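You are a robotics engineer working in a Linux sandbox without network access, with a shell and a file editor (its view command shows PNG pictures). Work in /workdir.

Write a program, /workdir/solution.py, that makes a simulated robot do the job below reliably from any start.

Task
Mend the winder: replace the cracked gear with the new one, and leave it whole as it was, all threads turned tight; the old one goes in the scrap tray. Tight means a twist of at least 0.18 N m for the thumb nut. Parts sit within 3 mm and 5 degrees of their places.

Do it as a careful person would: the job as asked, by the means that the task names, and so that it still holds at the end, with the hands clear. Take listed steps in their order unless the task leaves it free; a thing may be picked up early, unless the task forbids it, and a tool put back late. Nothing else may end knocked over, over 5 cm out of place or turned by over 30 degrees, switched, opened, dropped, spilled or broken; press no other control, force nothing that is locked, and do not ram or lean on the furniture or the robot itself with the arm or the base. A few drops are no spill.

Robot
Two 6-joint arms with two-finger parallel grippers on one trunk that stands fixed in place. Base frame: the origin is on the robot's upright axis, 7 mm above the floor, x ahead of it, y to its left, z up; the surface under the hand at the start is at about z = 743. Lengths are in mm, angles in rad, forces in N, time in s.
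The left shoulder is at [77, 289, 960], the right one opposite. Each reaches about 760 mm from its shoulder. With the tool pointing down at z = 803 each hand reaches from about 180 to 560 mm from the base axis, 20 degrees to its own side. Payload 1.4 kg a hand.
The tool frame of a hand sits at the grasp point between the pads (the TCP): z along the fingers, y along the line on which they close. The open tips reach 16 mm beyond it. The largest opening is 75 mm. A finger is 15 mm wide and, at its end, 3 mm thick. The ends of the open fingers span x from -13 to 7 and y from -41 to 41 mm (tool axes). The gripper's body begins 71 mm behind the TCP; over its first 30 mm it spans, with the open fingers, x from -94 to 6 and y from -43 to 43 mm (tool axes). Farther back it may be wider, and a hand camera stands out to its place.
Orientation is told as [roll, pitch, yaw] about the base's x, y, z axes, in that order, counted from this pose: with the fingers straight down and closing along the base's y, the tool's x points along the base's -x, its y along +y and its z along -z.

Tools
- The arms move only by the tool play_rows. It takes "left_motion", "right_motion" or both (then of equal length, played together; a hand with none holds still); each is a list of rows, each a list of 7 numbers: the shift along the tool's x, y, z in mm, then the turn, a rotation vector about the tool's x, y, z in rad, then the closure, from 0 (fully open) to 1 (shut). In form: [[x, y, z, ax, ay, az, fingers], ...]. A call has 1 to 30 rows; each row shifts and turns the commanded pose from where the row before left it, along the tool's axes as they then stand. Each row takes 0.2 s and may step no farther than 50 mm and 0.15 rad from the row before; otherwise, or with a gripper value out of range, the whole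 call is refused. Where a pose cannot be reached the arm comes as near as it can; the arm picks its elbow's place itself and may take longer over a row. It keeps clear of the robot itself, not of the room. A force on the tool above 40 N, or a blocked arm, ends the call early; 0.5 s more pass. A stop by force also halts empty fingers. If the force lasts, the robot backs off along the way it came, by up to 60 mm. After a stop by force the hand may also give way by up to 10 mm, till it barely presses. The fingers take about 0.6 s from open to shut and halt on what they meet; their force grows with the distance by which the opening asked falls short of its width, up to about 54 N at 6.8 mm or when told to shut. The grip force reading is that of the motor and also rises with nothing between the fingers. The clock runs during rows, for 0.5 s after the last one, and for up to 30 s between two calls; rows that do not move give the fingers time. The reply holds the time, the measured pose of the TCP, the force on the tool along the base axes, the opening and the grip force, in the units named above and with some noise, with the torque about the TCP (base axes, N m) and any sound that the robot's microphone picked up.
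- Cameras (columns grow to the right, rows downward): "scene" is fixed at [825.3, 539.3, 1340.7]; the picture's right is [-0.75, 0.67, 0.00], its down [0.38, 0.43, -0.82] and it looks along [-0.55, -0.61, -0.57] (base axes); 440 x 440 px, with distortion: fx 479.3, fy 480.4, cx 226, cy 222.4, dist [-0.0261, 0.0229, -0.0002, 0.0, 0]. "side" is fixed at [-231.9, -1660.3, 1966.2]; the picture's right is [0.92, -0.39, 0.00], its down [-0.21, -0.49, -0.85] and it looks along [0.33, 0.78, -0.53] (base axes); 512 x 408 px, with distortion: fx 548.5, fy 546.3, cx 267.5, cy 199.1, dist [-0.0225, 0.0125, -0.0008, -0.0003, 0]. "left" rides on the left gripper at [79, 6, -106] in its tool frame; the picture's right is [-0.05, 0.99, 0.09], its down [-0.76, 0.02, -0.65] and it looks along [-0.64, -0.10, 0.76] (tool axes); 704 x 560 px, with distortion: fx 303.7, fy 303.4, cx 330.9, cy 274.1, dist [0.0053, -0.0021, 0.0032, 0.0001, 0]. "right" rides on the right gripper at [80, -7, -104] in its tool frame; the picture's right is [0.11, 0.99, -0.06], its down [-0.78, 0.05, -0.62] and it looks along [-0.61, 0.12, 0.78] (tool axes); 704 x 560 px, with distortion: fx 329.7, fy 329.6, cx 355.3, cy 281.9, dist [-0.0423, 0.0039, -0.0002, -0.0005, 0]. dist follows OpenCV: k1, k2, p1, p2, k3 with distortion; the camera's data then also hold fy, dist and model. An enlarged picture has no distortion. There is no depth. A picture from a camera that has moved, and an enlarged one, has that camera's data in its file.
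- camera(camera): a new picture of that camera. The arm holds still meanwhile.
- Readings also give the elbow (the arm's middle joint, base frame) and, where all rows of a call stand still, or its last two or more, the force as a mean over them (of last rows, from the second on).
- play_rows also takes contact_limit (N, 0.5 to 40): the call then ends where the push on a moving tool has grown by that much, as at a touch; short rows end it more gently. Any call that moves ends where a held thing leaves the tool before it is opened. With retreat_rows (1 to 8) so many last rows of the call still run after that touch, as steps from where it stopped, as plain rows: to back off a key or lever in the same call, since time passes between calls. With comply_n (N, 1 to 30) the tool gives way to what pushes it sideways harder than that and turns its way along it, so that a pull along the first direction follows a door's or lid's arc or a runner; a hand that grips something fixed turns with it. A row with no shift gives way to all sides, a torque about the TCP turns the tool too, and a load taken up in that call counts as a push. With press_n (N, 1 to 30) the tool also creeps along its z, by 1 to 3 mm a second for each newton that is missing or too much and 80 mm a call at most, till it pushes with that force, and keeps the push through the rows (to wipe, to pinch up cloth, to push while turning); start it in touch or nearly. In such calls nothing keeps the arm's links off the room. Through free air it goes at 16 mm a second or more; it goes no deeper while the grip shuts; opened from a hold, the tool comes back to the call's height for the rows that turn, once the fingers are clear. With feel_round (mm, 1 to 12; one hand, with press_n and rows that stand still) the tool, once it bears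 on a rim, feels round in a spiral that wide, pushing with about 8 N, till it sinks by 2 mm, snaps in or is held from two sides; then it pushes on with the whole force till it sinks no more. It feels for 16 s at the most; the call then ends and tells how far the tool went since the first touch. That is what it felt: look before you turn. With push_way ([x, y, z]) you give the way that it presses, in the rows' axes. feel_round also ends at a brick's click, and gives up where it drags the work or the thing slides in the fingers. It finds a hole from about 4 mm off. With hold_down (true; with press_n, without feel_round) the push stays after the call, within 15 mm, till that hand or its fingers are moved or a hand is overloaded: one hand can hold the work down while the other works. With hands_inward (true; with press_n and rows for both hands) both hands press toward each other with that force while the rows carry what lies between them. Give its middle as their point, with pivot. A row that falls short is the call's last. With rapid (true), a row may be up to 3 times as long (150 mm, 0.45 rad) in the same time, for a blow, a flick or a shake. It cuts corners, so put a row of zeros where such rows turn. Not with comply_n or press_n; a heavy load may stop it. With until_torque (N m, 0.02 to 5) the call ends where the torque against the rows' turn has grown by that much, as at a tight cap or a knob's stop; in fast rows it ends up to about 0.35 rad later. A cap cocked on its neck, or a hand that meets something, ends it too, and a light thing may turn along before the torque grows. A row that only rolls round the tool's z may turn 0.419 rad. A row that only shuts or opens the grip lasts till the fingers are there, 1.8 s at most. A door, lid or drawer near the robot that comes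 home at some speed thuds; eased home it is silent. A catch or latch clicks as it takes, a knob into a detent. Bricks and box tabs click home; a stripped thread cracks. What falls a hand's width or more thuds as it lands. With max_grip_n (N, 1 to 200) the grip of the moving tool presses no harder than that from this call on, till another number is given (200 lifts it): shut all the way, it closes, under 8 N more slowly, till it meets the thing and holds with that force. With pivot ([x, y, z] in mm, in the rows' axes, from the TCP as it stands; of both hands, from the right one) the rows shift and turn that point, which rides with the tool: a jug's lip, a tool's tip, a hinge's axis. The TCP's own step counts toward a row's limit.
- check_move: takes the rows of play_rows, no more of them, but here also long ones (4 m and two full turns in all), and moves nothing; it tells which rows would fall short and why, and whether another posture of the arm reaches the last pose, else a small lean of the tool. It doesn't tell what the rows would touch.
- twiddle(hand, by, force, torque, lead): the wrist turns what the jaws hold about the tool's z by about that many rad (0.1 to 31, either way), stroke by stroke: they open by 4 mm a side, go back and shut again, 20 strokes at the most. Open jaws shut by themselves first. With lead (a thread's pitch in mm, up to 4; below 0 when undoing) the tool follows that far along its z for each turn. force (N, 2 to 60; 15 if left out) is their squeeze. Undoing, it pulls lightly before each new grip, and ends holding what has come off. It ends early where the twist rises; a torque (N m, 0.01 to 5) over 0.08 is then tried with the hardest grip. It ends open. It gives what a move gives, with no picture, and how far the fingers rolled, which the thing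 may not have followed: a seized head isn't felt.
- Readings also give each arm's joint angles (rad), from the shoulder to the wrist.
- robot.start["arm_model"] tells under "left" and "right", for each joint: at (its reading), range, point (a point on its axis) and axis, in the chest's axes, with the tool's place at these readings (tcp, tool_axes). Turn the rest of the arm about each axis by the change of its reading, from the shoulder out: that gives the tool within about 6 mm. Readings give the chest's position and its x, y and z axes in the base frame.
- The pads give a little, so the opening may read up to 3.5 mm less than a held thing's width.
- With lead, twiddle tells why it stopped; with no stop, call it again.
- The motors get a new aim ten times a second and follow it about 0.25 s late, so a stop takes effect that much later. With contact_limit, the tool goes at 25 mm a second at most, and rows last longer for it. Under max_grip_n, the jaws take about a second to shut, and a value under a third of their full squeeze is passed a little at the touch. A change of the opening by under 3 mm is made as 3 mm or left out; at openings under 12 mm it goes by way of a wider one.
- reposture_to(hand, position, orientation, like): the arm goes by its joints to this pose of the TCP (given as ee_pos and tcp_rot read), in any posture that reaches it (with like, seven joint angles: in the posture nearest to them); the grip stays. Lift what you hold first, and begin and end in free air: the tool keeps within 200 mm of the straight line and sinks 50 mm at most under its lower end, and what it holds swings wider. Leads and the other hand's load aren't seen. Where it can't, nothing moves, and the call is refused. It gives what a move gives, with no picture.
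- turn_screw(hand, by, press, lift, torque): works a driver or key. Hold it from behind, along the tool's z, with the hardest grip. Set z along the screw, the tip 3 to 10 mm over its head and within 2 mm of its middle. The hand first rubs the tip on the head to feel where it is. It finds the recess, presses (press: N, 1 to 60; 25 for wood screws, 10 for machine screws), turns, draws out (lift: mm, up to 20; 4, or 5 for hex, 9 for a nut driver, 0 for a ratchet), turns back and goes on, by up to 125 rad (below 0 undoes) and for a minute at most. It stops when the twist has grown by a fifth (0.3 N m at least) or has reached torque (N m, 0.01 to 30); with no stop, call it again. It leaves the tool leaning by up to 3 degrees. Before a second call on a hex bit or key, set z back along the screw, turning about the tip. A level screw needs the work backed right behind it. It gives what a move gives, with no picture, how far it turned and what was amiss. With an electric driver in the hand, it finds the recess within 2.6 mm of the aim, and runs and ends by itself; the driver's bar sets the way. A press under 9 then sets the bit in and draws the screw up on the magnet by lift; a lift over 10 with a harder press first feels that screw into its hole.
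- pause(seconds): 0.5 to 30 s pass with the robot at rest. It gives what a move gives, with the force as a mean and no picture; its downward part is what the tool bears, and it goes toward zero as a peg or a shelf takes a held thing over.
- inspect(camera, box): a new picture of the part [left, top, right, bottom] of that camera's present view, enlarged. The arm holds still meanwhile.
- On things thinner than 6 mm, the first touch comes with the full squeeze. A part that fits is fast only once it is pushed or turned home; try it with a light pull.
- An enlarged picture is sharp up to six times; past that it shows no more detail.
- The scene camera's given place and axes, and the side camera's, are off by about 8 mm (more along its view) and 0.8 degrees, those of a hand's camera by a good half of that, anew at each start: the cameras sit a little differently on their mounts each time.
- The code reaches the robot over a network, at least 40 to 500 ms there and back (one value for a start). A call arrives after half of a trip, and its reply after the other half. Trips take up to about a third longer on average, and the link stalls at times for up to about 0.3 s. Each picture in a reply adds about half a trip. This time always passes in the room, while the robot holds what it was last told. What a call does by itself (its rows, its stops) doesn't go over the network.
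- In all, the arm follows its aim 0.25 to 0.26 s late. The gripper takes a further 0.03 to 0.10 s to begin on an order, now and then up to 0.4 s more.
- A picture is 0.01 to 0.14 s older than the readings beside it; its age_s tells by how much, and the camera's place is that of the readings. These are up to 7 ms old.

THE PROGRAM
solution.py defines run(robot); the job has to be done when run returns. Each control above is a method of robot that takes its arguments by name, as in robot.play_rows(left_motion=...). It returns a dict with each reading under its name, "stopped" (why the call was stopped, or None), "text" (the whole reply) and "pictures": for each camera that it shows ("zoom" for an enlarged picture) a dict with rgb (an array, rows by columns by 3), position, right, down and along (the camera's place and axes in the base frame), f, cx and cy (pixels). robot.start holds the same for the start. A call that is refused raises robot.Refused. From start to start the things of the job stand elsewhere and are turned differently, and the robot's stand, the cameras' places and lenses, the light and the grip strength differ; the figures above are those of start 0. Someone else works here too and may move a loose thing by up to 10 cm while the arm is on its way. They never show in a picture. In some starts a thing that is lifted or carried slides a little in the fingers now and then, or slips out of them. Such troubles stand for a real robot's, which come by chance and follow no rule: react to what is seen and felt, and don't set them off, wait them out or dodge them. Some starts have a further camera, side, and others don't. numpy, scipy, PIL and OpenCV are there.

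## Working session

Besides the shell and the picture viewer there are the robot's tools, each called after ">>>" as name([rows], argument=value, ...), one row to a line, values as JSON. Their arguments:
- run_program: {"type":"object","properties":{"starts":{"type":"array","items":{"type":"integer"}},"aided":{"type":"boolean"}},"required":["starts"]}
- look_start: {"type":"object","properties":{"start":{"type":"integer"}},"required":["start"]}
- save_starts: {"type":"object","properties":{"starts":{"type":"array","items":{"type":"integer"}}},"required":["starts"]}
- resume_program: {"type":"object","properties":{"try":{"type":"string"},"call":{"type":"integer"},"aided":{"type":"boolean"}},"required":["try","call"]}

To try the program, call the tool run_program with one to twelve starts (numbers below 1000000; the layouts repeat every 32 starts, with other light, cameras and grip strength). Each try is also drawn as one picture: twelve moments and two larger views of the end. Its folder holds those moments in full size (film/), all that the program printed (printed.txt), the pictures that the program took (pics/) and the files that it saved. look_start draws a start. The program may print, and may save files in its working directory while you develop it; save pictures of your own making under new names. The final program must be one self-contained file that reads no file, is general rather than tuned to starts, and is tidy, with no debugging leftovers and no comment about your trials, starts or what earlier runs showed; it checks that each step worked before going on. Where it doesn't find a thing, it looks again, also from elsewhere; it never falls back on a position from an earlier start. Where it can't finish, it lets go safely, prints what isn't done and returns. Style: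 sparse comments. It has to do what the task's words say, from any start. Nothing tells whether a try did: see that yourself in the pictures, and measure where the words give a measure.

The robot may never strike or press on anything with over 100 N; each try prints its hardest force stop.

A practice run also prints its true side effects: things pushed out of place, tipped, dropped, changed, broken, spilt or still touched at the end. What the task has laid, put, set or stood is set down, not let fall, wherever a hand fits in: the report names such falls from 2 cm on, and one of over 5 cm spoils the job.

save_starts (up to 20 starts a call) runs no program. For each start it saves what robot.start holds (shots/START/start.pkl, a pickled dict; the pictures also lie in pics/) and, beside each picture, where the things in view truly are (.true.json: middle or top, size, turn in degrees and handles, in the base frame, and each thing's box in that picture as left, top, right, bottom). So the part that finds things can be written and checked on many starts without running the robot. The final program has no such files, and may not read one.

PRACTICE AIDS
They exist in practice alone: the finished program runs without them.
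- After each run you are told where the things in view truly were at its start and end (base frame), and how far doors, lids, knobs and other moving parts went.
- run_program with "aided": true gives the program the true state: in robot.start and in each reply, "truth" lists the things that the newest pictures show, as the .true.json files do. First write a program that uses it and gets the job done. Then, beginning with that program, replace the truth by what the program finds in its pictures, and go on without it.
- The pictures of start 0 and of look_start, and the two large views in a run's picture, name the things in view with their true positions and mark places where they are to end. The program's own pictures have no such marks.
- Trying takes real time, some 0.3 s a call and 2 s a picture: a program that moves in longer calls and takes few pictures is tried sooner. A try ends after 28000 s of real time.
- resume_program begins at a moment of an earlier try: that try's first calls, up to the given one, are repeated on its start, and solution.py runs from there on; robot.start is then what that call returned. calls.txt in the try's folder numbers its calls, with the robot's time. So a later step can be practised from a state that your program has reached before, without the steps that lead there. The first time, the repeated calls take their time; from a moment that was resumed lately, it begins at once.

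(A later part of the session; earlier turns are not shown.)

```bash
cd /workdir && cat src/job.py
```

```text
PITCH = 1.25
GRIP = 40
TIGHT = 0.18


class Job(Search):
    def watch(self, hand, thing):
        point = apply(thing.pose, (0, 0, min(thing.high[2] / 2, 25)))
        if self.look(hand, thing, point) or self.look(hand, thing, point, 2 * thing.radius + 30, 20):
            return
        if thing is hand.held:
            self.spot_in_hand(hand)
            raise Mishap(f"the {thing.name} slid in the fingers")
        raise Mishap(f"the {thing.name} isn't seen", None if thing.seated else thing)

    def reach_for(self, hand, thing, grasp, *onward):
        def hover():
            self.use(hand)
            hand.closure = 1 - thing.jaws.opening / 75
            self.travel(hand, thing.pose @ grasp, True)

        hover()
        self.take_stock(thing.middle, *onward)
        hover()
        self.travel(hand, thing.pose @ grasp)
        self.close_in(hand, thing, grasp)

    def close_in(self, hand, thing, grasp, slack=1.5):
        for k in range(6):
            self.watch(hand, thing)
            miss = gap(hand.pose, thing.pose @ grasp)
            log("reach miss", miss * DEG)
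            if max(np.linalg.norm(miss[:2]), abs(miss[2])) < slack + 0.15 * k * k:
                return
            hand.settle(thing.pose @ grasp, max(miss[2], 12), learn=True)
        hand.balked.append(thing.pose @ grasp)
        raise Mishap(f"the fingers don't get round the {thing.name}")

    def grasp(self, hand, thing, force):
        if not -5 < hand.shut(force) - thing.jaws.width < 4:
            hand.open(thing.jaws.opening)
            hand.balked.append(hand.pose)
            raise Mishap(f"the fingers missed the {thing.name}")

    def take(self, hand, thing):
        hand.held, hand.grip, thing.seated = thing, inv(hand.pose) @ thing.pose, False

    def lift(self, hand, height):
        goal = at(z=height) @ hand.pose
        for pull in (0, 4, 10, 18, 26):
            hand.glide(goal, 4, pull=pull)
            log("lift", pull, gap(goal, hand.pose) * DEG)
            if gap(goal, hand.pose)[2] < 12:
                return
        thing = hand.held
        hand.glide(at(z=-height) @ goal, 4)
        self.release(hand)
        raise Mishap(f"the {thing.name} doesn't come free")

    def pick(self, thing, plan):
        thing.jaws = plan.jaws
        self.reach_for(plan.hand, thing, plan.grasp, plan.goal[:3, 3])
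        self.grasp(plan.hand, thing, GRIP)
        self.take(plan.hand, thing)
        self.lift(plan.hand, 18 + thing.depth * (thing.bottom(thing.pose) > self.table + 15))
        self.watch(plan.hand, thing)
        if thing is self.new and not thing.fallen:
            self.square_up(plan.hand, thing)
            self.take(plan.hand, thing)

    def release(self, hand):
        thing, hand.held = hand.held, None
        hand.relax()
        hand.open(thing.jaws.opening)

    def set_down(self, hand, goal):
        thing = hand.held
        self.travel(hand, goal @ inv(hand.grip))
        self.watch(hand, thing)
        bare, self.bare = self.bare, self.bare & (Terrain([thing], 0, 4).grid == 0)
        for push in (5, 9):
            hand.settle(at(z=1) @ goal @ inv(hand.grip), gap(thing.pose, goal)[2], push=push)
            log("set down", gap(thing.pose, goal) * DEG)
            self.watch(hand, thing)
            if gap(thing.pose, goal)[2] < push - 1:
                break
        else:
            raise Mishap(f"something is in the way of the {thing.name}")
        self.bare = bare
        self.release(hand)
        thing.pose = at(*thing.pose[:2, 3], thing.bottom(thing.pose), yaw_of(thing.pose))
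        thing.askew = thing.fallen = False
        if tilt_of(goal) > thing.steady:
            thing.pose, thing.askew, thing.fallen = goal, True, True
        self.travel(hand, hand.pose)
        self.watch(hand, thing)
        if thing is self.cone and not thing.fallen:
            self.square_up(hand, thing)

    def scrap(self, hand, goal):
        was = self.tray.pose
        self.travel(hand, at(z=90) @ goal @ inv(hand.grip))
        if not self.look(hand, self.tray, reach=20):
            self.find(self.tray)
        shift = gap(self.tray.pose, was)[:3]
        if np.linalg.norm(shift) > 30:
            raise Mishap("the scrap tray has been moved")
        self.set_down(hand, at(*shift) @ goal)

    def seat_near(self, thing, T):
        if thing is self.nut:
            return at(*(self.base.pose @ thing.seat)[:3, 3], yaw_of(T))
        return min(self.seats(thing), key=lambda seat: abs(yaw_of(inv(seat) @ T)))

    def line_up(self, hand, goal, height):
        """Comes down to this height over the seat until the held part arrives true. Returns the tool's aim."""
        thing, free = hand.held, height > hand.held.depth
        for k in range(6 if free else 3):
            target = at(z=height) @ self.seat_near(thing, goal)
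            hand.settle(target @ inv(hand.grip), 12 if free else 3, learn=free)
            self.watch(hand, thing)
            target = at(z=height) @ self.seat_near(thing, goal)
            miss = gap(thing.pose, target)
            log("line up", miss * DEG, (hand.friction * 1e3).round(), (hand.bias * 1e3).round())
            if np.linalg.norm(miss * (1, 1, 0.2, 20, 20, max(thing.high[0], 20) * bool(thing.period))) < 0.8 + 0.1 * k:
                break
        return target @ inv(hand.grip)

    def started(self, hand, goal):
        thing = hand.held
        hand.loosen(thing.middle, 0.3, 0.002)
        self.watch(hand, thing)
        miss = gap(thing.pose, self.seat_near(thing, goal))
        log("START ON", thing.name, miss * DEG, hand.reading("ft_force"))
        sunk, aside = (0.3, 1.6) if thing is self.nut else (3, 2)
        return miss[2] < thing.depth - sunk and np.linalg.norm(miss[:2]) < aside

    def start_on(self, hand, goal):
        """Gets the held part started on its shaft, feeling round for it if it lands beside."""
        thing = hand.held
        for _ in range(3):
            self.travel(hand, self.seat_near(thing, goal) @ inv(hand.grip))
            self.watch(hand, thing)
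            aim = self.line_up(hand, goal, thing.depth + 3)
            hand.settle(aim, 12, min(14, thing.depth + 2))
            if self.started(hand, goal):
                return
            hand.feel_round(at(z=-4) @ aim, 9, 3)
            if self.started(hand, goal):
                return
        raise Mishap(f"the {thing.name} doesn't go on")

    def push_home(self, hand, goal):
        thing = hand.held
        for push, turn in ((0, 0), (2, 0.04), (2, -0.04), (4, 0.1), (4, -0.1), (15, 0)):
            seat = self.seat_near(thing, goal)
            if turn:
                turn *= 0.2 if thing is self.bridge else 1
                hand.feel_round(seat @ at(z=gap(thing.pose, seat)[2] - 2, yaw=turn) @ inv(hand.grip), 7, push)
            hand.glide(seat @ at(z=-5, yaw=turn) @ inv(hand.grip), 3, pull=-push)
            hand.loosen(thing.middle, 0.3 + push / 4, 0.002 + push / 400)
            self.watch(hand, thing)
            log("push home", push, turn, gap(thing.pose, seat) * DEG, hand.reading("ft_force"))
            if gap(thing.pose, seat)[2] < 1.5:
                return
        self.lift(hand, thing.depth + 18 - gap(thing.pose, seat)[2])
        raise Mishap(f"the {thing.name} doesn't go home")

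    def fit(self, hand, goal):
        thing = hand.held
        self.start_on(hand, goal)
        if thing is self.new:
            self.line_up(hand, goal, 13)
        self.push_home(hand, goal)
        self.release(hand)
        self.travel(hand, hand.pose)
        thing.pose, thing.askew = self.seat_near(thing, goal), False
        seen = self.look(hand, thing) or self.look(hand, thing, radius=2 * thing.radius + 30)
        seat = self.seat_near(thing, goal)
        miss = gap(thing.pose, seat)
        log("FITTED", thing.name, miss * DEG)
        if not seen or miss[2] > 2.2 or np.linalg.norm(miss[:3]) > 4:
            thing.askew = True
            raise Mishap(f"the {thing.name} doesn't sit right", None if seen else thing)
        thing.pose, thing.seated = at(*seat[:3, 3], yaw_of(thing.pose)), True

    def move(self, thing, plan):
        if plan.hand.held is not thing:
            self.pick(thing, plan)
        self.set_down(plan.hand, plan.goal)

    def parking(self, thing):
        """A plan to stand the thing on the table; what is held already may be let go at a slight tilt."""
        tilts = [(0, 0), *circle(0.25, n=8)] if self.holder(thing) else [(0, 0)]
        return next((p for tilt in tilts for p in self.spots(thing, stance=pose(rot([*tilt, 0])))), None)

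    def park(self, thing):
        for _ in range(3):
            plan = self.parking(thing)
            if plan:
                return self.move(thing, plan)
            self.make_room(thing, [])
        raise Trouble(f"there is no room for the {thing.name}")

    def set_upright(self, thing):
        """Tips a fallen part up as far as the hand can, or else lays it so that it can."""
        for _ in range(4):
            tilt, R = tilt_of(thing.pose), thing.pose[:3, :3]
            rests = [*np.arange(0, min(tilt, thing.steady), 0.18), min(tilt, 1.95)]
            turns = [pose(rot(unit(np.cross(R[:, 2], (0, 0, 1))) * (tilt - rest)) @ R) for rest in rests]
            plans = [p for T in turns for p in islice(self.spots(thing, stance=T), 1)]
            plan = min(plans, key=lambda p: p.cost + 8 * tilt_of(p.goal), default=None)
            log("upright", tilt, plan and (tilt_of(plan.goal), tilt_of(plan.grasp @ pose(DOWN))))
            if plan:
                self.move(thing, plan)
            else:
                self.make_room(thing, [])
            if not thing.fallen:
                return
        raise Trouble(f"the {thing.name} can't be stood up")

    def make_room(self, thing, goals):
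        """Stands elsewhere the part that is most in the way of this one."""
        def ways(other):
            with self.without(other):
                holds = self.holds(thing)
                return bool(self.direct(thing, goals, holds)), bool(self.parking(thing)), len(holds)

        other = thing if self.holder(thing) else max([thing, *filter(self.stands, self.parts)], key=ways)
        plan = self.parking(other)
        if not plan:
            raise Trouble(f"there is no room to move the {thing.name}")
        self.move(other, plan)

    def bring(self, thing, goals, put):
        """Takes the thing to one of the goals, by way of the table if no one grasp serves."""
        for _ in range(7):
            plan, last = self.next_leg(thing, goals)
            if not plan:
                self.make_room(thing, goals)
            elif not last:
                self.move(thing, plan)
            elif plan.hand.held is thing:
                return put(plan.hand, plan.goal)
            else:
                self.pick(thing, plan)
        raise Trouble(f"the {thing.name} doesn't get within reach of its place")

    def fetch_new(self):
        """Brings the new gear nearer if the arm needs so long a lane to it that the parts would find no room."""
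        if min(np.linalg.norm((self.new.middle - hand.chain.foot)[:2]) for hand in self.hands) > 615:
            for plan in islice(self.spots(self.new, self.base.middle), 1):
                self.move(self.new, plan)

    def take_off(self, thing):
        if thing is self.nut and thing.seated:
            self.unscrew()
        if not self.stands(thing):
            self.park(thing)

    def scrap_old(self):
        if not self.scrapped():
            self.bring(self.old, self.tray_spots(), self.scrap)
        if not self.scrapped():
            raise Mishap("the cracked gear isn't in the tray")

    def refit(self, thing):
        self.bring(thing, self.seats(thing), self.fit)

    def nut_height(self):
        return gap(self.nut.pose, self.base.pose @ self.nut.seat)[2]

    def turn_nut(self, hand, angle, pace=0.13, pitch=PITCH, **how):
        """Takes the hand round the stud, along the thread. Tells whether it went all the way."""
        start, axis = hand.pose, apply(self.base.pose, self.nut.seat[:3, 3])
        step = np.array([0, 0, pitch / (2 * np.pi), 0, 0, 1])
        done = hand.follow([nudge(start, a * step, axis) for a in np.linspace(0, angle, int(abs(angle) / pace) + 2)[1:]], **how)
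        log("turn", round(angle, 2), done, gap(hand.pose, start)[:3], round(yaw_of(hand.pose @ inv(start)), 3), hand.reading("ft_torque"), hand.reading("ft_force"))
        hand.loosen(axis, 0.3, 0.003)
        return done

    def wind_back(self, hand, grasp, end):
        """Opens and goes back round the nut for a new stroke."""
        hand.open(46)
        if hand.adrift:
            hand.regain_aim()
        here = inv(self.nut.pose) @ hand.pose @ inv(grasp)
        if np.linalg.norm(here[:2, 3]) < 15 and here[2, 3] > -3:
            self.turn_nut(hand, end - yaw_of(here), 0.14, 0, pull=0.5)
        else:
            self.travel(hand, self.nut.pose @ at(yaw=end) @ grasp)
        self.close_in(hand, self.nut, at(yaw=end) @ grasp, 2.2)

    def comes_off(self, hand):
        """Tries the held thumb nut with a light pull."""
        start, height = hand.pose, self.nut_height()
        hand.glide(at(z=13) @ start, 4)
        self.watch(hand, self.nut)
        log("pull", gap(hand.pose, start) * DEG, height, self.nut_height())
        off = self.nut_height() > height + 3
        hand.glide(at(z=26 * off) @ start, 4)
        return off

    def unscrew(self):
        nut = self.nut
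        hand, grasp, low, high = self.stroke()
        log("stroke", hand.side, low, high, tilt_of(grasp @ pose(DOWN)))
        rise = PITCH * (high - low) / (2 * np.pi)
        self.reach_for(hand, nut, at(yaw=low) @ grasp)
        for risen in np.arange(rise, 14, rise):
            self.grasp(hand, nut, GRIP)
            self.turn_nut(hand, high - low)
            nut.pose = on_stud = nut.pose @ at(z=rise)
            if max(risen, self.nut_height()) > 6.5:
                self.take(hand, nut)
                try:
                    nut.seated = not self.comes_off(hand)
                except Mishap:
                    nut.seated = self.nut_height() < 11
                if not nut.seated:
                    return self.watch(hand, nut)
                hand.held, nut.pose = None, on_stud
            self.wind_back(hand, grasp, low)
        raise Trouble("the thumb nut doesn't come off")

    def start_nut(self, hand, _):
        nut = self.nut
        _, grasp, low, high = self.stroke()
        hand.grip = inv(grasp)
        self.start_on(hand, self.base.pose @ nut.seat @ at(yaw=high))
        self.turn_nut(hand, low - high, pull=-2)
        try:
            if (not self.started(hand, nut.pose) or self.nut_height() > 7.3) and self.comes_off(hand):
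                raise Mishap("the thumb nut doesn't take the thread")
        finally:
            if hand.held and self.nut_height() < 12:
                self.release(hand)

    def twist(self, hand, steps, press=0.0, limit=np.inf):
        """Turns the hand on round the stud in small steps, up to a limit of the twist. Returns the twist."""
        start, axis, twists = hand.pose, self.nut.pose[:3, 3], [0.0]
        while len(twists) <= steps and np.mean(twists[-3:]) < limit:
            goal = nudge(start, np.r_[0, 0, 0, 0, 0, -0.015 * len(twists)], axis)
            hand.play([hand.joints(goal) + hand.lead(0, -press)] * 3)
            twists.append(hand.reading("ft_torque")[2])
        log("TWIST", np.array(twists), round(yaw_of(hand.pose @ inv(start)), 3), gap(hand.pose, start)[:3], hand.reading("ft_force"))
        return np.mean(twists[-3:])

    def tighten(self, hand):
        """Tells whether the twist, less that of the empty hand, got well past the mark. The press keeps the winder still."""
        idle = max(self.twist(hand, 8), 0.05)
        self.grasp(hand, self.nut, 200)
        twist = self.twist(hand, 30, 10, idle + 1.9 * TIGHT) - idle
        hand.relax()
        hand.loosen(self.nut.middle, 1, 0.03)
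        return twist > 1.4 * TIGHT

    def screw_on(self):
        nut = self.nut
        if self.holder(nut) or np.linalg.norm(gap(nut.pose, self.base.pose @ nut.seat)[:2]) > 5:
            self.bring(nut, self.seats(nut), self.start_nut)
        nut.pose, nut.seated, nut.askew = self.base.pose @ nut.seat @ at(z=self.nut_height()), True, False
        hand, grasp, low, high = self.stroke()
        self.reach_for(hand, nut, at(yaw=high) @ grasp)
        for _ in range(int(70 / (high - low)) + 3):
            self.grasp(hand, nut, 10)
            snug = not self.turn_nut(hand, low - high, pull=-1, until_torque=0.1)
            self.wind_back(hand, grasp, np.clip(0.3, low + 0.3, high) if snug else high)
            log("NUT HEIGHT", self.nut_height())
            if snug:
                tight = self.nut_height() < 2.5 and self.tighten(hand)
                self.wind_back(hand, grasp, high)
                if tight:
                    return
        raise Trouble("the thumb nut doesn't come tight")

    def check_all(self):
        self.take_stock(self.tray.middle)
        self.scrap_old()
        for thing in (self.nut, self.bridge, self.crank, self.cone):
            eyes = chain((h for h in self.hands if self.in_sight(h, thing)), self.lookouts(self.base.middle))
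            if not any(self.look(hand, thing) for hand in eyes):
                raise Trouble(f"the {thing.name} isn't seen in its place")

    def clear_hands(self):
        for hand in self.hands:
            if hand.held:
                self.park(hand.held)
            elif hand.closure == 1:
                hand.relax()
                hand.open(hand.reading("width") + 20)
        for hand in self.hands:
            self.rest(hand)

    def let_go(self):
        """Lowers what a hand still holds until it rests on something, and opens."""
        for hand in self.hands:
            if hand.held:
                hand.glide(at(z=self.table - 5 - hand.held.pose[2, 3]) @ hand.pose, contact_limit=12)
                self.release(hand)
                hand.glide(at(z=90) @ hand.pose)

    def persist(self, step, *things):
        for tries_left in range(6, -1, -1):
            try:
                for thing in self.things:
                    if thing.lost:
                        self.find(thing)
                for thing in self.parts:
                    if thing.fallen and not (thing is self.old and self.scrapped()):
                        self.set_upright(thing)
                return step(*things)
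            except (Mishap, self.robot.Refused) as mishap:
                log("MISHAP", mishap)
                if not tries_left:
                    raise Trouble(mishap) from mishap

    def steps(self):
        return [("find the winder", self.survey),
                ("fetch the new gear", self.fetch_new),
                ("take off the cone", self.take_off, self.cone),
                ("take off the crank", self.take_off, self.crank),
                ("take off the thumb nut", self.take_off, self.nut),
                ("take off the bridge", self.take_off, self.bridge),
                ("put the cracked gear in the scrap tray", self.scrap_old),
                ("fit the new gear", self.refit, self.new),
                ("put back the bridge", self.refit, self.bridge),
                ("screw on the thumb nut", self.screw_on),
                ("put back the crank", self.refit, self.crank),
                ("put back the cone", self.refit, self.cone),
                ("check the work", self.check_all),
                ("take the hands clear", self.clear_hands)]


def run(robot):
    job = Job(robot)
    steps = job.steps()
    for k, (_, *step) in enumerate(steps):
        try:
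            job.persist(*step)
        except Exception as trouble:
            print(f"Stopped because {trouble}. Not done: {', '.join(name for name, *_ in steps[k:-1])}.")
            for way_out in (job.clear_hands, job.let_go):
                with suppress(Exception):
                    way_out()
            return
    print("The winder is mended and the cracked gear lies in the scrap tray.")
```

```bash
cd /workdir && cat src/search.py src/sight.py
```

```text
def grid(xs, ys):
    return [at(x, y) for x in xs for y in ys]


def spun(poses, step, span=2 * np.pi):
    return [T @ at(yaw=a) for T in poses for a in np.linspace(0, span, int(np.ceil(span / step)), endpoint=False)]


def attitudes(count=130):
    return [at(yaw=2.4 * k) @ pose(rot([0, np.arccos(1 - (2 * k + 1) / count), 0])) for k in range(count)]


def ground(view, P):
    """Log colours at these points of the camera's frame, and which of them are in sight."""
    uv = view.project(P).astype(np.float32)
    free = cv2.remap(view.free, uv[..., 0], uv[..., 1], cv2.INTER_LINEAR)
    return np.log(view.colours(uv) + 20), (free > 0.99) & (P[..., 2] > 50)


def clutter(view, eye, table):
    """Which cells of the table are in sight, and on which something seems to lie."""
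    colours, seen = ground(view, apply(eye, Terrain.points(table)))
    contrast = cv2.morphologyEx(colours, cv2.MORPH_GRADIENT, np.ones((3, 3))).max(2)
    return seen, cv2.morphologyEx((seen & (contrast > 0.16)).astype(np.uint8), cv2.MORPH_CLOSE, np.ones((9, 9))) > 0


class Search(Planner):
    """Finds the winder, the free table, and things that aren't where they were."""

    def stand_over(self, hand, point, height=200, back=130, turn=0.0, reach=500):
        self.use(hand)
        x, y, _ = point - hand.chain.foot
        swing = np.arctan2(y, x)
        p = apply(at(*hand.chain.foot[:2], point[2] + height, swing), (np.clip(np.hypot(x, y) - back, 210, reach), 0, 0))
        self.travel(hand, tool(p, swing + turn, 0.05), True)

    def get_sight(self, hand, point, radius):
        P = apply(inv(hand.camera), point + np.c_[circle(radius, n=8), np.zeros(8)])
        if np.any(np.abs(P[:, :2]) > P[:, 2:] * (1.0, 0.8)) or P[:, 2].mean() > 380:
            height = max(150, 1.9 * radius)
            self.stand_over(hand, point, height, height - 120)

    def lookouts(self, *points):
        for stand in ((150, 20, 0), (190, 120, 0.7), (190, 120, -0.7), (170, -50, 0)):
            for rank in range(2):
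                for point in points:
                    hands = [h for h in self.hands if h.held] or self.hands
                    for hand in sorted(hands, key=lambda h: np.linalg.norm(point - h.chain.foot))[rank:rank + 1]:
                        if rank == 0 or np.linalg.norm((point - hand.chain.foot)[:2]) < 600:
                            self.stand_over(hand, point, *stand)
                            yield hand

    def spot_winder(self, hand):
        view, was = hand.picture(), self.base.pose
        view.blank(self.hiders(hand, *[t for t in self.things if t is not hand.held]))
        places = [at(z=self.table) @ T for T in grid(range(280, 660, 110), range(-390, 400, 130))]
        for T in self.scan(hand, view, winder_sketch(), spun(places, 0.14), 75, 2, keep=8):
            self.move_winder(T)
            score, shift, *_ = self.match_winder(hand, view, self.base.middle, np.r_[[20] * 3, [0.05] * 3])
            T = hand.camera @ shift @ inv(hand.camera) @ T
            if was is None:
                T = nudge(T, np.r_[0, 0, 0, np.cross(T[:3, 2], (0, 0, 1))], apply(hand.pose, hand.chain.wrist))
            self.move_winder(at(*T[:2, 3], (T if was is None else was)[2, 3], yaw_of(T)))
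            if score > FAIR and self.look(hand, self.base):
                return True
        self.move_winder(was)
        return False

    def square_up(self, hand, thing):
        """Of the turns that look alike otherwise, takes the one that fits the gear's square or the cone's slit."""
        count, play = (25, 0.1) if thing is self.cone else (7, 0.005)
        view, eye = hand.picture(thing.middle, thing.radius), inv(hand.camera)
        slack = [0.5, 0.5, 0.5, 0.005, 0.005, play]
        guesses = [Guess(thing.shape[2:], eye @ thing.pose @ at(yaw=turn), slack, about=(0, 0, 28))
                   for turn in wrap(np.arange(count) * np.pi / count, np.pi)]
        for guess in guesses:
            refine(view, [guess], eye[:3, :3], self.hiders(hand, thing), reaches=(8, 4))
        best = max(guesses, key=lambda g: g.score)
        log("square", np.array([g.score for g in guesses]))
        if best.score > GOOD:
            thing.pose = thing.pose @ at(yaw=yaw_of(inv(eye @ thing.pose) @ best.pose))

    def spot_in_hand(self, hand):
        """Finds a part that has slid far in the fingers."""
        thing, pad = hand.held, apply(hand.pose, (0, 0, 10))
        view = hand.picture(thing.middle - (0, 0, 10), thing.radius + 35)
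        slid = [nudge(at(z=-down) @ thing.pose, np.r_[0, 0, 0, turn * hand.pose[:3, 1]], pad)
                for down in np.arange(0, thing.high[2] / 2, 7) for turn in np.arange(-6, 7) * 0.12]
        score, T = self.match(hand, view, thing, slid, 15, 0.3)
        log("IN HAND", score, gap(T, thing.pose) * DEG)
        if score > FAIR:
            thing.pose, hand.grip = T, inv(hand.pose) @ T

    def ways_to_lie(self, thing, place):
        """Groups of poses that the thing may have about this place."""
        span = {self.old: np.pi / 7, self.new: np.pi / 7, self.nut: 0.1}.get(thing, thing.period)
        wide = (-45, 0, 45) if thing.large else (0,)
        on_winder = thing.askew and np.all(np.abs(apply(inv(self.base.pose), place)[:2]) < (170, 120))
        places = [at(*place[:2], self.table) @ T for T in grid(wide, wide)]
        yield spun([at(z=z) @ T for T in places for z in ((0, 20, 40) if on_winder else (0,))], 0.14, span)
        if thing is self.bridge:
            groups = [[R @ pose(rot([roll, 0, 0])) for R in spun([at()], 0.14)] for roll in (-1, -0.5, 0.5, 1, np.pi / 2)]
        else:
            groups = [spun(attitudes(), 0.35, 0.1 if thing is self.cone else span)]
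        for turns in groups * thing.askew:
            yield [at(z=z) @ T @ R @ at(*-thing.centre) for T in places for z in (18, 42)[:1 + on_winder] for R in turns]

    def best_match(self, hand, view, thing, groups, reach, unseen):
        return max((self.match(hand, view, thing, starts, reach, unseen) for starts in groups), key=lambda fit: fit[0])

    def recognise(self, hand, thing, place):
        self.get_sight(hand, place, 0)
        view, was = hand.picture(place, thing.radius + 55), thing.pose
        view.blank(self.hiders(hand, thing, *[t for t in self.things if thing.askew and (t.seated or t is self.tray)]))
        score, T = self.best_match(hand, view, thing, self.ways_to_lie(thing, place), 35 if thing.large else 65, 0.3)
        if score > FAIR:
            thing.pose = T
            self.get_sight(hand, thing.middle, thing.radius)
            view = hand.picture(thing.middle, thing.radius + 25)
            # The bridge looks much the same end for end, and shifted along itself.
            likes = spun([T @ at(x) for x in range(-56, 57, 28)], np.pi) if thing is self.bridge else [T]
            score, thing.pose = self.best_match(hand, view, thing, [[T] for T in likes], 25, 0.0)
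            log("recognise", thing.name, round(score, 2), self.colour_fits(hand, view, thing), rel_str(self, thing))
            if score > (SURE if thing.large or not self.in_sight(hand, thing) else GOOD) and self.colour_fits(hand, view, thing):
                self.size_up(hand, thing)
                return True
        thing.pose = was
        return False

    def colour_fits(self, hand, view, thing):
        """Tells like shapes apart: the scrap tray is bare steel, not green, and the cracked gear has yellowed."""
        T = inv(hand.camera) @ thing.pose
        if thing is self.tray:
            red, green, _ = view.colours(view.project(apply(T, [0.7 * thing.points])))[0].T
            return np.quantile((green - red) / (green + red + 20), 0.8) < 0.06
        yellowed = view.warmth().colours(view.project(apply(T, [[thing.centre]]))).mean() > 170
        return thing not in (self.old, self.new) or yellowed == (thing is self.old)

    def size_up(self, hand, thing):
        """Notes how a thing lies that has just been found."""
        if thing.askew and tilt_of(thing.pose) < 0.15 and abs(thing.pose[2, 3] - self.table) < 8:
            self.level(hand, thing)
        thing.fallen = bool(thing.askew and tilt_of(thing.pose) > (0.6 if thing.neck else 0.1))
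        if thing in (self.new, self.cone) and not thing.askew:
            self.square_up(hand, thing)

    def level(self, hand, thing):
        """Takes the thing as standing flat on the table, if that fits the picture."""
        found, eye = thing.pose, hand.camera[:3, 3]
        ray = found[:3, 3] - eye
        thing.pose, thing.askew = at(*eye + ray * (self.table - eye[2]) / ray[2], yaw_of(found)), False
        if thing is self.bridge and tilt_of(found) > 0.04 or not self.look(hand, thing):
            thing.pose, thing.askew = found, True

    def sweep(self, hand, thing, view):
        """Takes a close look at what lies unexplained on the table, the nearest first."""
        near = (self.base if thing.pose is None else thing).middle
        view = copy(view)
        view.blank(self.hiders(hand, thing))
        spots = Terrain.points(self.table)[clutter(view, inv(hand.camera), self.table)[1] & self.top]
        reach = np.min([np.linalg.norm((spots - h.chain.foot)[:, :2], axis=1) for h in self.hands], 0)
        spots = spots[(np.linalg.norm(spots - near, axis=1) < 420) & (reach < 700)]
        for _ in range(5):
            close = []
            while len(spots) and np.sum(close) < thing.radius * 2.5:
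                spots = np.delete(spots, np.flatnonzero(close), 0)
                first = spots[np.argsort(np.linalg.norm(spots - near, axis=1))[:1]]
                close = np.linalg.norm(spots - first, axis=1) < min(2 * thing.radius, 130)
            if not len(spots):
                break
            if self.recognise(hand, thing, spots[close].mean(0)):
                return True
            spots = spots[~close]
        return False

    def rummage(self, hand, thing):
        """Looks below where a part was last, then on the table, then on the winder and in the tray."""
        nooks = [*apply(self.base.pose, [(-80, 0, 0), (0, 0, 0), (80, 0, 0), (-60, 85, 0), (60, 85, 0)]), self.tray.pose[:3, 3]]
        nooks.sort(key=lambda p: np.linalg.norm(p - thing.middle))
        return (self.recognise(hand, thing, np.r_[thing.middle[:2], self.table + 10]) or self.sweep(hand, thing, hand.picture())
                or any(self.recognise(hand, thing, place) for place in nooks))

    def find(self, thing):
        sides = apply(self.base.pose, [(230, 30, 0), (-230, 30, 0)])
        for k, hand in enumerate(self.lookouts(*(sides if thing.pose is None else [np.r_[thing.middle[:2], self.table]]))):
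            thing.askew |= k > 1 and thing in self.parts and thing.pose is not None
            if thing is self.base:
                found = self.look(hand, thing) or self.spot_winder(hand)
            elif thing.askew:
                self.look(hand, self.base)
                found = self.rummage(hand, thing)
            else:
                self.look(hand, self.base)
                found = thing.pose is not None and self.look(hand, thing, reach=20) or self.sweep(hand, thing, hand.picture())
            if found:
                thing.lost = False
                return
        raise Trouble(f"the {thing.name} can't be found")

    def take_stock(self, *points):
        """Makes sure that nobody has moved the loose things round these points."""
        for thing in filter(self.stands, [self.tray, *self.parts]):
            if np.linalg.norm((points - thing.middle)[:, :2], axis=1).min() < 150 + thing.radius:
                was, hands = thing.pose, sorted(self.hands, key=lambda h: np.linalg.norm(h.pose[:3, 3] - thing.middle))
                eyes = chain((h for h in hands if self.in_sight(h, thing)), islice(self.lookouts(thing.middle), 1))
                seen = any(self.look(hand, thing, reach=20) for hand in eyes)
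                thing.pose = was
                if not seen:
                    raise Mishap(f"the {thing.name} isn't where it was", thing)

    def overview(self, hand):
        """Adds a whole picture to what is known of the table and of the leaflet that stands on it."""
        view, bench = hand.picture(), self.base.pose
        view.blank(self.hiders(hand, self.leaflet))
        self.overviews.append((view, inv(hand.camera)))
        starts = [bench @ T @ at(yaw=a) for T in grid((-100, 0, 100), (100, 180, 260)) for a in np.linspace(-0.5, 0.5, 17)]
        card = Thing("card", self.leaflet.shape[:1])
        for T in self.scan(hand, view, card.shape, starts, 65, keep=3):
            self.sheets.append(self.match(hand, view, card, [T], 12, 0.5))
        votes = [s + sum(t ** 3 for t, B in self.sheets if np.linalg.norm(gap(A, B)[:2]) < 20) for s, A in self.sheets]
        if max(votes, default=0) > GOOD:
            T = self.sheets[np.argmax(votes)][1]
            self.leaflet.pose = at(*T[:2, 3], self.table, yaw_of(T))
        self.map_table()
        return view

    def table_edge(self):
        """The line nearest to the winder along which the colour steps in all overviews, as a frame."""
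        y, x = np.mgrid[-60:-330:-2, -400:401:8]
        frames = [self.base.pose @ at(yaw=a) for a in np.arange(-0.6, 0.6, 0.009)]
        votes = 0
        for view, eye in self.overviews:
            lines = []
            for T in frames:
                colours, seen = ground(view, apply(eye @ T, np.dstack([x, y, 0 * x])))
                seen = seen[4:] & seen[:-4]
                steps = np.clip(colours[4:] - colours[:-4], -0.12, 0.12) * seen[..., None]
                lines.append(np.linalg.norm(steps.sum(1), axis=1) / (seen.sum(1) + 25))
            votes = votes + cv2.dilate(np.array(lines), np.ones((3, 3)))
        first = np.argmax(votes.max(0) >= 0.75 * votes.max())
        votes[:, first + 4:] = 0
        turn, row = np.unravel_index(votes.argmax(), votes.shape)
        return frames[turn] @ at(y=y[row + 2, 0])

    def map_table(self):
        cells = Terrain.points(self.table)
        self.top = apply(inv(self.table_edge()), cells)[..., 1] > 8
        bare = np.zeros_like(self.top)
        for view, eye in self.overviews:
            seen, busy = clutter(view, eye, self.table)
            bare |= cv2.erode((seen & ~busy).astype(np.uint8), np.ones((5, 5))) > 0
        labels = cv2.connectedComponents((bare & self.top).astype(np.uint8), connectivity=4)[1]
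        beside = np.all(np.abs(apply(inv(self.base.pose), cells)[..., :2]) < (150, 90), 2)
        self.bare = np.isin(labels, labels[beside & (labels > 0)])

    def survey(self):
        for hand in self.hands:
            self.check_mount(hand)
            hand.open(3)
        if not any(self.spot_winder(hand) for hand in chain(self.hands, self.first_lookouts())):
            raise Trouble("the winder can't be found")
        for hand in self.hands:
            if self.look(hand, self.base):
                self.overview(hand)
        for hand, side in zip(self.hands, (-1, 1)):
            self.stand_over(hand, apply(self.base.pose, (side * 170, 20, 0)), back=90, reach=440)
            hand.feel_friction()
            self.look(hand, self.base)
            view = self.overview(hand)
            for thing in (self.tray, self.new):
                thing.lost = thing.pose is None and not self.sweep(hand, thing, view)

    def first_lookouts(self):
        for ahead, turn in ((60, 0.5), (0, -1.0), (50, 0.5)):
            for hand in self.hands:
                self.travel(hand, nudge(hand.pose, np.array([ahead, 0, 0, 0, 0, turn])))
                yield hand


SURE, GOOD, FAIR = 0.62, 0.45, 0.35
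TABLE_HEIGHT = 743.0


class Sight:
    """What is known of the things on the bench, kept up to date from the hands' cameras."""

    def __init__(self, robot):
        self.robot = robot
        self.hands = [Hand(robot, side) for side in ("left", "right")]
        self.base = Thing("winder", base_shape(), at())
        self.wheel = Thing("large gear", wheel_shape(), at(WHEEL_X, 0, 20))
        self.old, self.new = (Part(name, gear_shape(), at(GEAR_X, 0, 20), np.pi, 32, 0.2, [(0, 0, 13, 21)], (0, 0, 5, 46), 1.0)
                              for name in ("cracked gear", "new gear"))
        self.new.seated = False
        self.bridge = Part("bridge", bridge_shape(), at(0, 0, 33), 2 * np.pi, 20, 1.9,
                           [(x, 0, 1, 38) for x in sorted(range(-90, 91, 30), key=abs)], steady=1.0)
        self.nut = Part("thumb nut", nut_shape(), at(STUD_X, 0, 41), 0, 8.7, 0.15, [(0, 0, 6.5, 27)], (0, 0, 14, 27))
        self.crank = Part("crank", crank_shape(), at(WHEEL_X, 0, 42), 2 * np.pi, 11, 0.8,
                          [(0, 0, 2.5, 30), (0, -34, 21, 16)], (0, -34, 28, 16))
        self.cone = Part("cone", cone_shape(), at(GEAR_X, 0, 42), np.pi, 11, 1.0,
                         [(0, 0, 45, 39), (0, 0, 70, 37)], (0, 0, 50, 39))
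        self.tray = Thing("scrap tray", tray_shape(), period=np.pi)
        self.leaflet = Thing("leaflet", leaflet_shape())
        self.parts = [self.old, self.new, self.bridge, self.nut, self.crank, self.cone]
        self.things = [self.base, self.wheel, *self.parts, self.tray, self.leaflet]
        self.ignored = []

    @property
    def table(self):
        return TABLE_HEIGHT if self.base.pose is None else self.base.pose[2, 3]

    def known(self, *but):
        return [t for t in self.things if t.pose is not None and t not in (*but, *self.ignored)]

    def holder(self, thing):
        return next((hand for hand in self.hands if hand.held is thing), None)

    def stands(self, thing):
        return not (thing.seated or thing.askew or self.holder(thing)) and thing.pose[2, 3] < self.table + 10

    def scrapped(self):
        return not self.holder(self.old) and np.all(np.abs(apply(inv(self.tray.pose), self.old.middle)) < (55, 40, 32))

    @contextmanager
    def without(self, *things):
        before, self.ignored = self.ignored, [*self.ignored, *things]
        try:
            yield
        finally:
            self.ignored = before

    def move_winder(self, T):
        for thing in self.things[::-1]:
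            if thing.seated:
                seat = thing.seat if thing.pose is None else inv(self.base.pose) @ thing.pose
                thing.pose = None if T is None else T @ seat

    def hiders(self, hand, *but):
        eye = inv(hand.camera)
        return [(finger_shape(float(hand.reading("width"))), inv(hand.mount)),
                *[(t.shape, eye @ t.pose) for t in self.known(*but) if not t.lost]]

    def in_sight(self, hand, thing):
        T = inv(hand.camera) @ thing.pose
        seen, whole = (len(hand.lens.outline(thing.shape, T, hiders, 3000, border))
                       for hiders, border in ((self.hiders(hand, thing), 5), ((), -9999)))
        return np.linalg.norm(T[:3, 3]) < 450 and seen > 0.7 * whole

    def check_mount(self, hand):
        """Finds where the camera truly sits, from how it sees the fingers."""
        hand.open(38)
        view = hand.picture(apply(hand.pose, (-10, 0, 0)), 45)
        shape, told = finger_shape(float(hand.reading("width"))), inv(hand.told_mount)
        guesses = []
        for z in (-12, -6, 0, 6, 12):
            T = at(z=z) @ told
            guesses.append(Guess(shape, view.slide([(shape, T)], 90)[1] @ T, [5, 5, 7, 0.004, 0.004, 0.004], told))
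            refine(view, guesses[-1:], np.eye(3))
        best = max(guesses, key=lambda g: g.score)
        if best.score < GOOD:
            raise Trouble(f"the {hand.side} camera doesn't show the fingers")
        hand.mount = inv(best.pose)

    def match_winder(self, hand, view, point, doubt):
        """The best fit of the winder near where it is expected: score, shift, its spread, and the parts' fits."""
        eye = inv(hand.camera)
        pivot = apply(eye, point)
        parts = [t for t in self.known() if t.seated]
        hiders = self.hiders(hand, self.leaflet, *parts)
        reach = int(np.clip((5 + 3 * doubt[:3].max()) * view.f / pivot[2], 12, 240))
        twist = min(doubt[3:].max(), 0.05)
        best = None
        for turn in (0, twist, -twist, 2 * twist, -2 * twist):
            start = nudge(np.eye(4), np.r_[0, 0, 0, turn * unit(pivot)], pivot)
            start = view.slide([(t.shape, start @ eye @ t.pose) for t in parts], reach, hiders, 3 + reach // 100)[1] @ start
            guesses = {t: Guess(t.shape, start @ eye @ t.pose, self.seat_slack(t)) for t in parts}
            shift, spread = refine(view, list(guesses.values()), eye[:3, :3], hiders, 2 * doubt + ([3] * 3 + [0.01] * 3),
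                                   pivot, (16, 12, 6, 3) if reach > 60 else (10, 6, 3))
            score = sum(g.score * g.count for g in guesses.values()) / (sum(g.count for g in guesses.values()) + 30)
            if best is None or score > best[0]:
                best = score, shift @ start, spread, guesses
            if score > GOOD + 0.08:
                break
        return best

    def seat_slack(self, thing):
        if thing is self.base:
            return [1e-5] * 6
        return [0.3, 0.3, 4 if thing is self.nut else 0.1, 0.002, 0.002, 0.003 if thing is self.bridge else 0.03]

    def sight_winder(self, hand, view, point):
        score, shift, spread, guesses = self.match_winder(hand, view, point, hand.doubt(point))
        if score < (FAIR if any(t.lost and t.askew for t in self.parts) else GOOD):
            return False
        camera = hand.camera @ inv(shift)
        hand.calibrate(camera @ inv(hand.mount), point, np.hypot(spread, [0.15] * 3 + [0.002] * 3))
        for thing, guess in guesses.items():
            if guess.score > GOOD and guess.count > 60 and thing in (self.wheel, self.old, self.new, self.crank, self.cone):
                thing.pose = thing.pose @ at(yaw=yaw_of(inv(thing.pose) @ camera @ guess.pose))
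        return True

    def scan(self, hand, view, shape, poses, reach, scale=3, hiders=(), keep=4):
        """Slides the shape about each pose, level and by up to reach mm. Returns the poses that match best."""
        camera, found = hand.camera, []
        eye, middle = inv(camera), np.mean([s.low + s.high for s in shape if s.drawn], 0) / 2
        for T in poses:
            p = apply(eye @ T, middle)
            pixels = int(min(reach * view.f / max(p[2], 50), 300))
            if p[2] > 50 and np.all(np.abs(view.project(p) - view.size / 2) < view.size / 2 + pixels):
                score, shift = view.slide([(shape, eye @ T)], pixels, hiders, scale)
                was, ray = camera[:3, :3] @ p, camera[:3, :3] @ apply(shift, p)
                found.append((score, pose(p=ray * was[2] / min(ray[2], -1) - was) @ T))
        best = []
        for _, T in sorted(found, key=lambda f: -f[0]):
            if len(best) < keep and all(np.linalg.norm(gap(T, B) / ([reach / 2] * 3 + [0.2] * 3)) > 1 for B in best):
                best.append(T)
        return best

    def match(self, hand, view, thing, starts, reach, unseen=1.0):
        """The best fit of one thing within reach, in mm, of any of the given poses: score and pose."""
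        eye = inv(hand.camera)
        hiders = self.hiders(hand, self.leaflet, thing)
        view = view.warmth() if thing is self.tray else view
        firm = thing is hand.held and len(starts) == 1
        loose = not firm and (thing.askew or thing is hand.held)
        if firm:
            across = hand.pose[:3, 1] * [1, 1, 0]
            axes, about = rot([0, 0, np.arctan2(-across[0], across[1])]), apply(inv(hand.grip), (0, 0, 10))
            slack = [3, 0.7, 2, 0.1 if thing.askew else 0.02, 0.06, 0.02 if thing is self.bridge else 0.1]
        elif loose:
            axes, about, slack = np.eye(3), thing.centre, [reach] * 3 + [0.25] * 3
        else:
            axes, about, slack = np.eye(3), (0, 0, 0), [*[0.4 if thing.seated else reach] * 2, 2, 0.01, 0.01, 0.2]
        scale, keep = (5, 16) if loose and len(starts) > 1 else (3, 4)
        reaches = (24, 16, 10, 6, 3) if scale > 3 or thing is self.tray else (12, 6, 3)
        guesses = [Guess(thing.shape, eye @ T, slack, eye @ starts[0] if firm else None, about)
                   for T in [starts[0], *self.scan(hand, view, thing.shape, starts, reach, scale, hiders * (len(starts) < 99), keep)]]
        for guess in guesses:
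            refine(view, [guess], eye[:3, :3] @ axes, hiders, reaches=reaches)
        scores = [np.sqrt(g.score * g.weakest(unseen)) * g.count / (g.count + 10) for g in guesses]
        if thing.askew and thing is not hand.held:
            scores = [s * self.credible(hand, thing, g.pose) for s, g in zip(scores, guesses)]
        return max(scores), hand.camera @ guesses[np.argmax(scores)].pose

    def credible(self, hand, thing, T):
        """Rules out a fit that lies in the table or the winder's plate, or that shows the bridge's top edge on."""
        x, y, z = apply(inv(self.base.pose) @ hand.camera @ T, thing.points).T
        sunk = np.max(18 * ((np.abs(x) < 110) & (np.abs(y) < 58)) - z)
        return sunk < 9 and (thing is not self.bridge or unit(inv(T)[:3, 3])[2] > 0.3)

    def look(self, hand, thing, point=None, radius=None, reach=8):
        """Takes a close picture and updates the hand and the thing from it. Tells whether the thing was seen."""
        point = thing.middle if point is None else point
        near = np.all(np.abs(apply(inv(self.base.pose), point)[:2]) < (125, 70))
        view = hand.picture(point, radius or max(thing.radius + reach + 2, 70 if near else 40))
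        if thing is self.base:
            return self.sight_winder(hand, view, point)
        if near and not (self.sight_winder(hand, view, point) or self.sight_winder(hand, hand.picture(), point)):
            raise Mishap("the winder isn't where it was", self.base)
        if thing is hand.held:
            thing.pose = hand.pose @ hand.grip
        score, T = self.match(hand, view, thing, [thing.pose], reach)
        seen = score > (GOOD if thing.large else FAIR)
        if seen and not thing.seated:
            thing.pose = T
            if thing is hand.held:
                hand.grip = inv(hand.pose) @ T
        elif seen and thing is self.nut:
            thing.pose = thing.pose @ at(z=gap(T, thing.pose)[2])
        return seen
```

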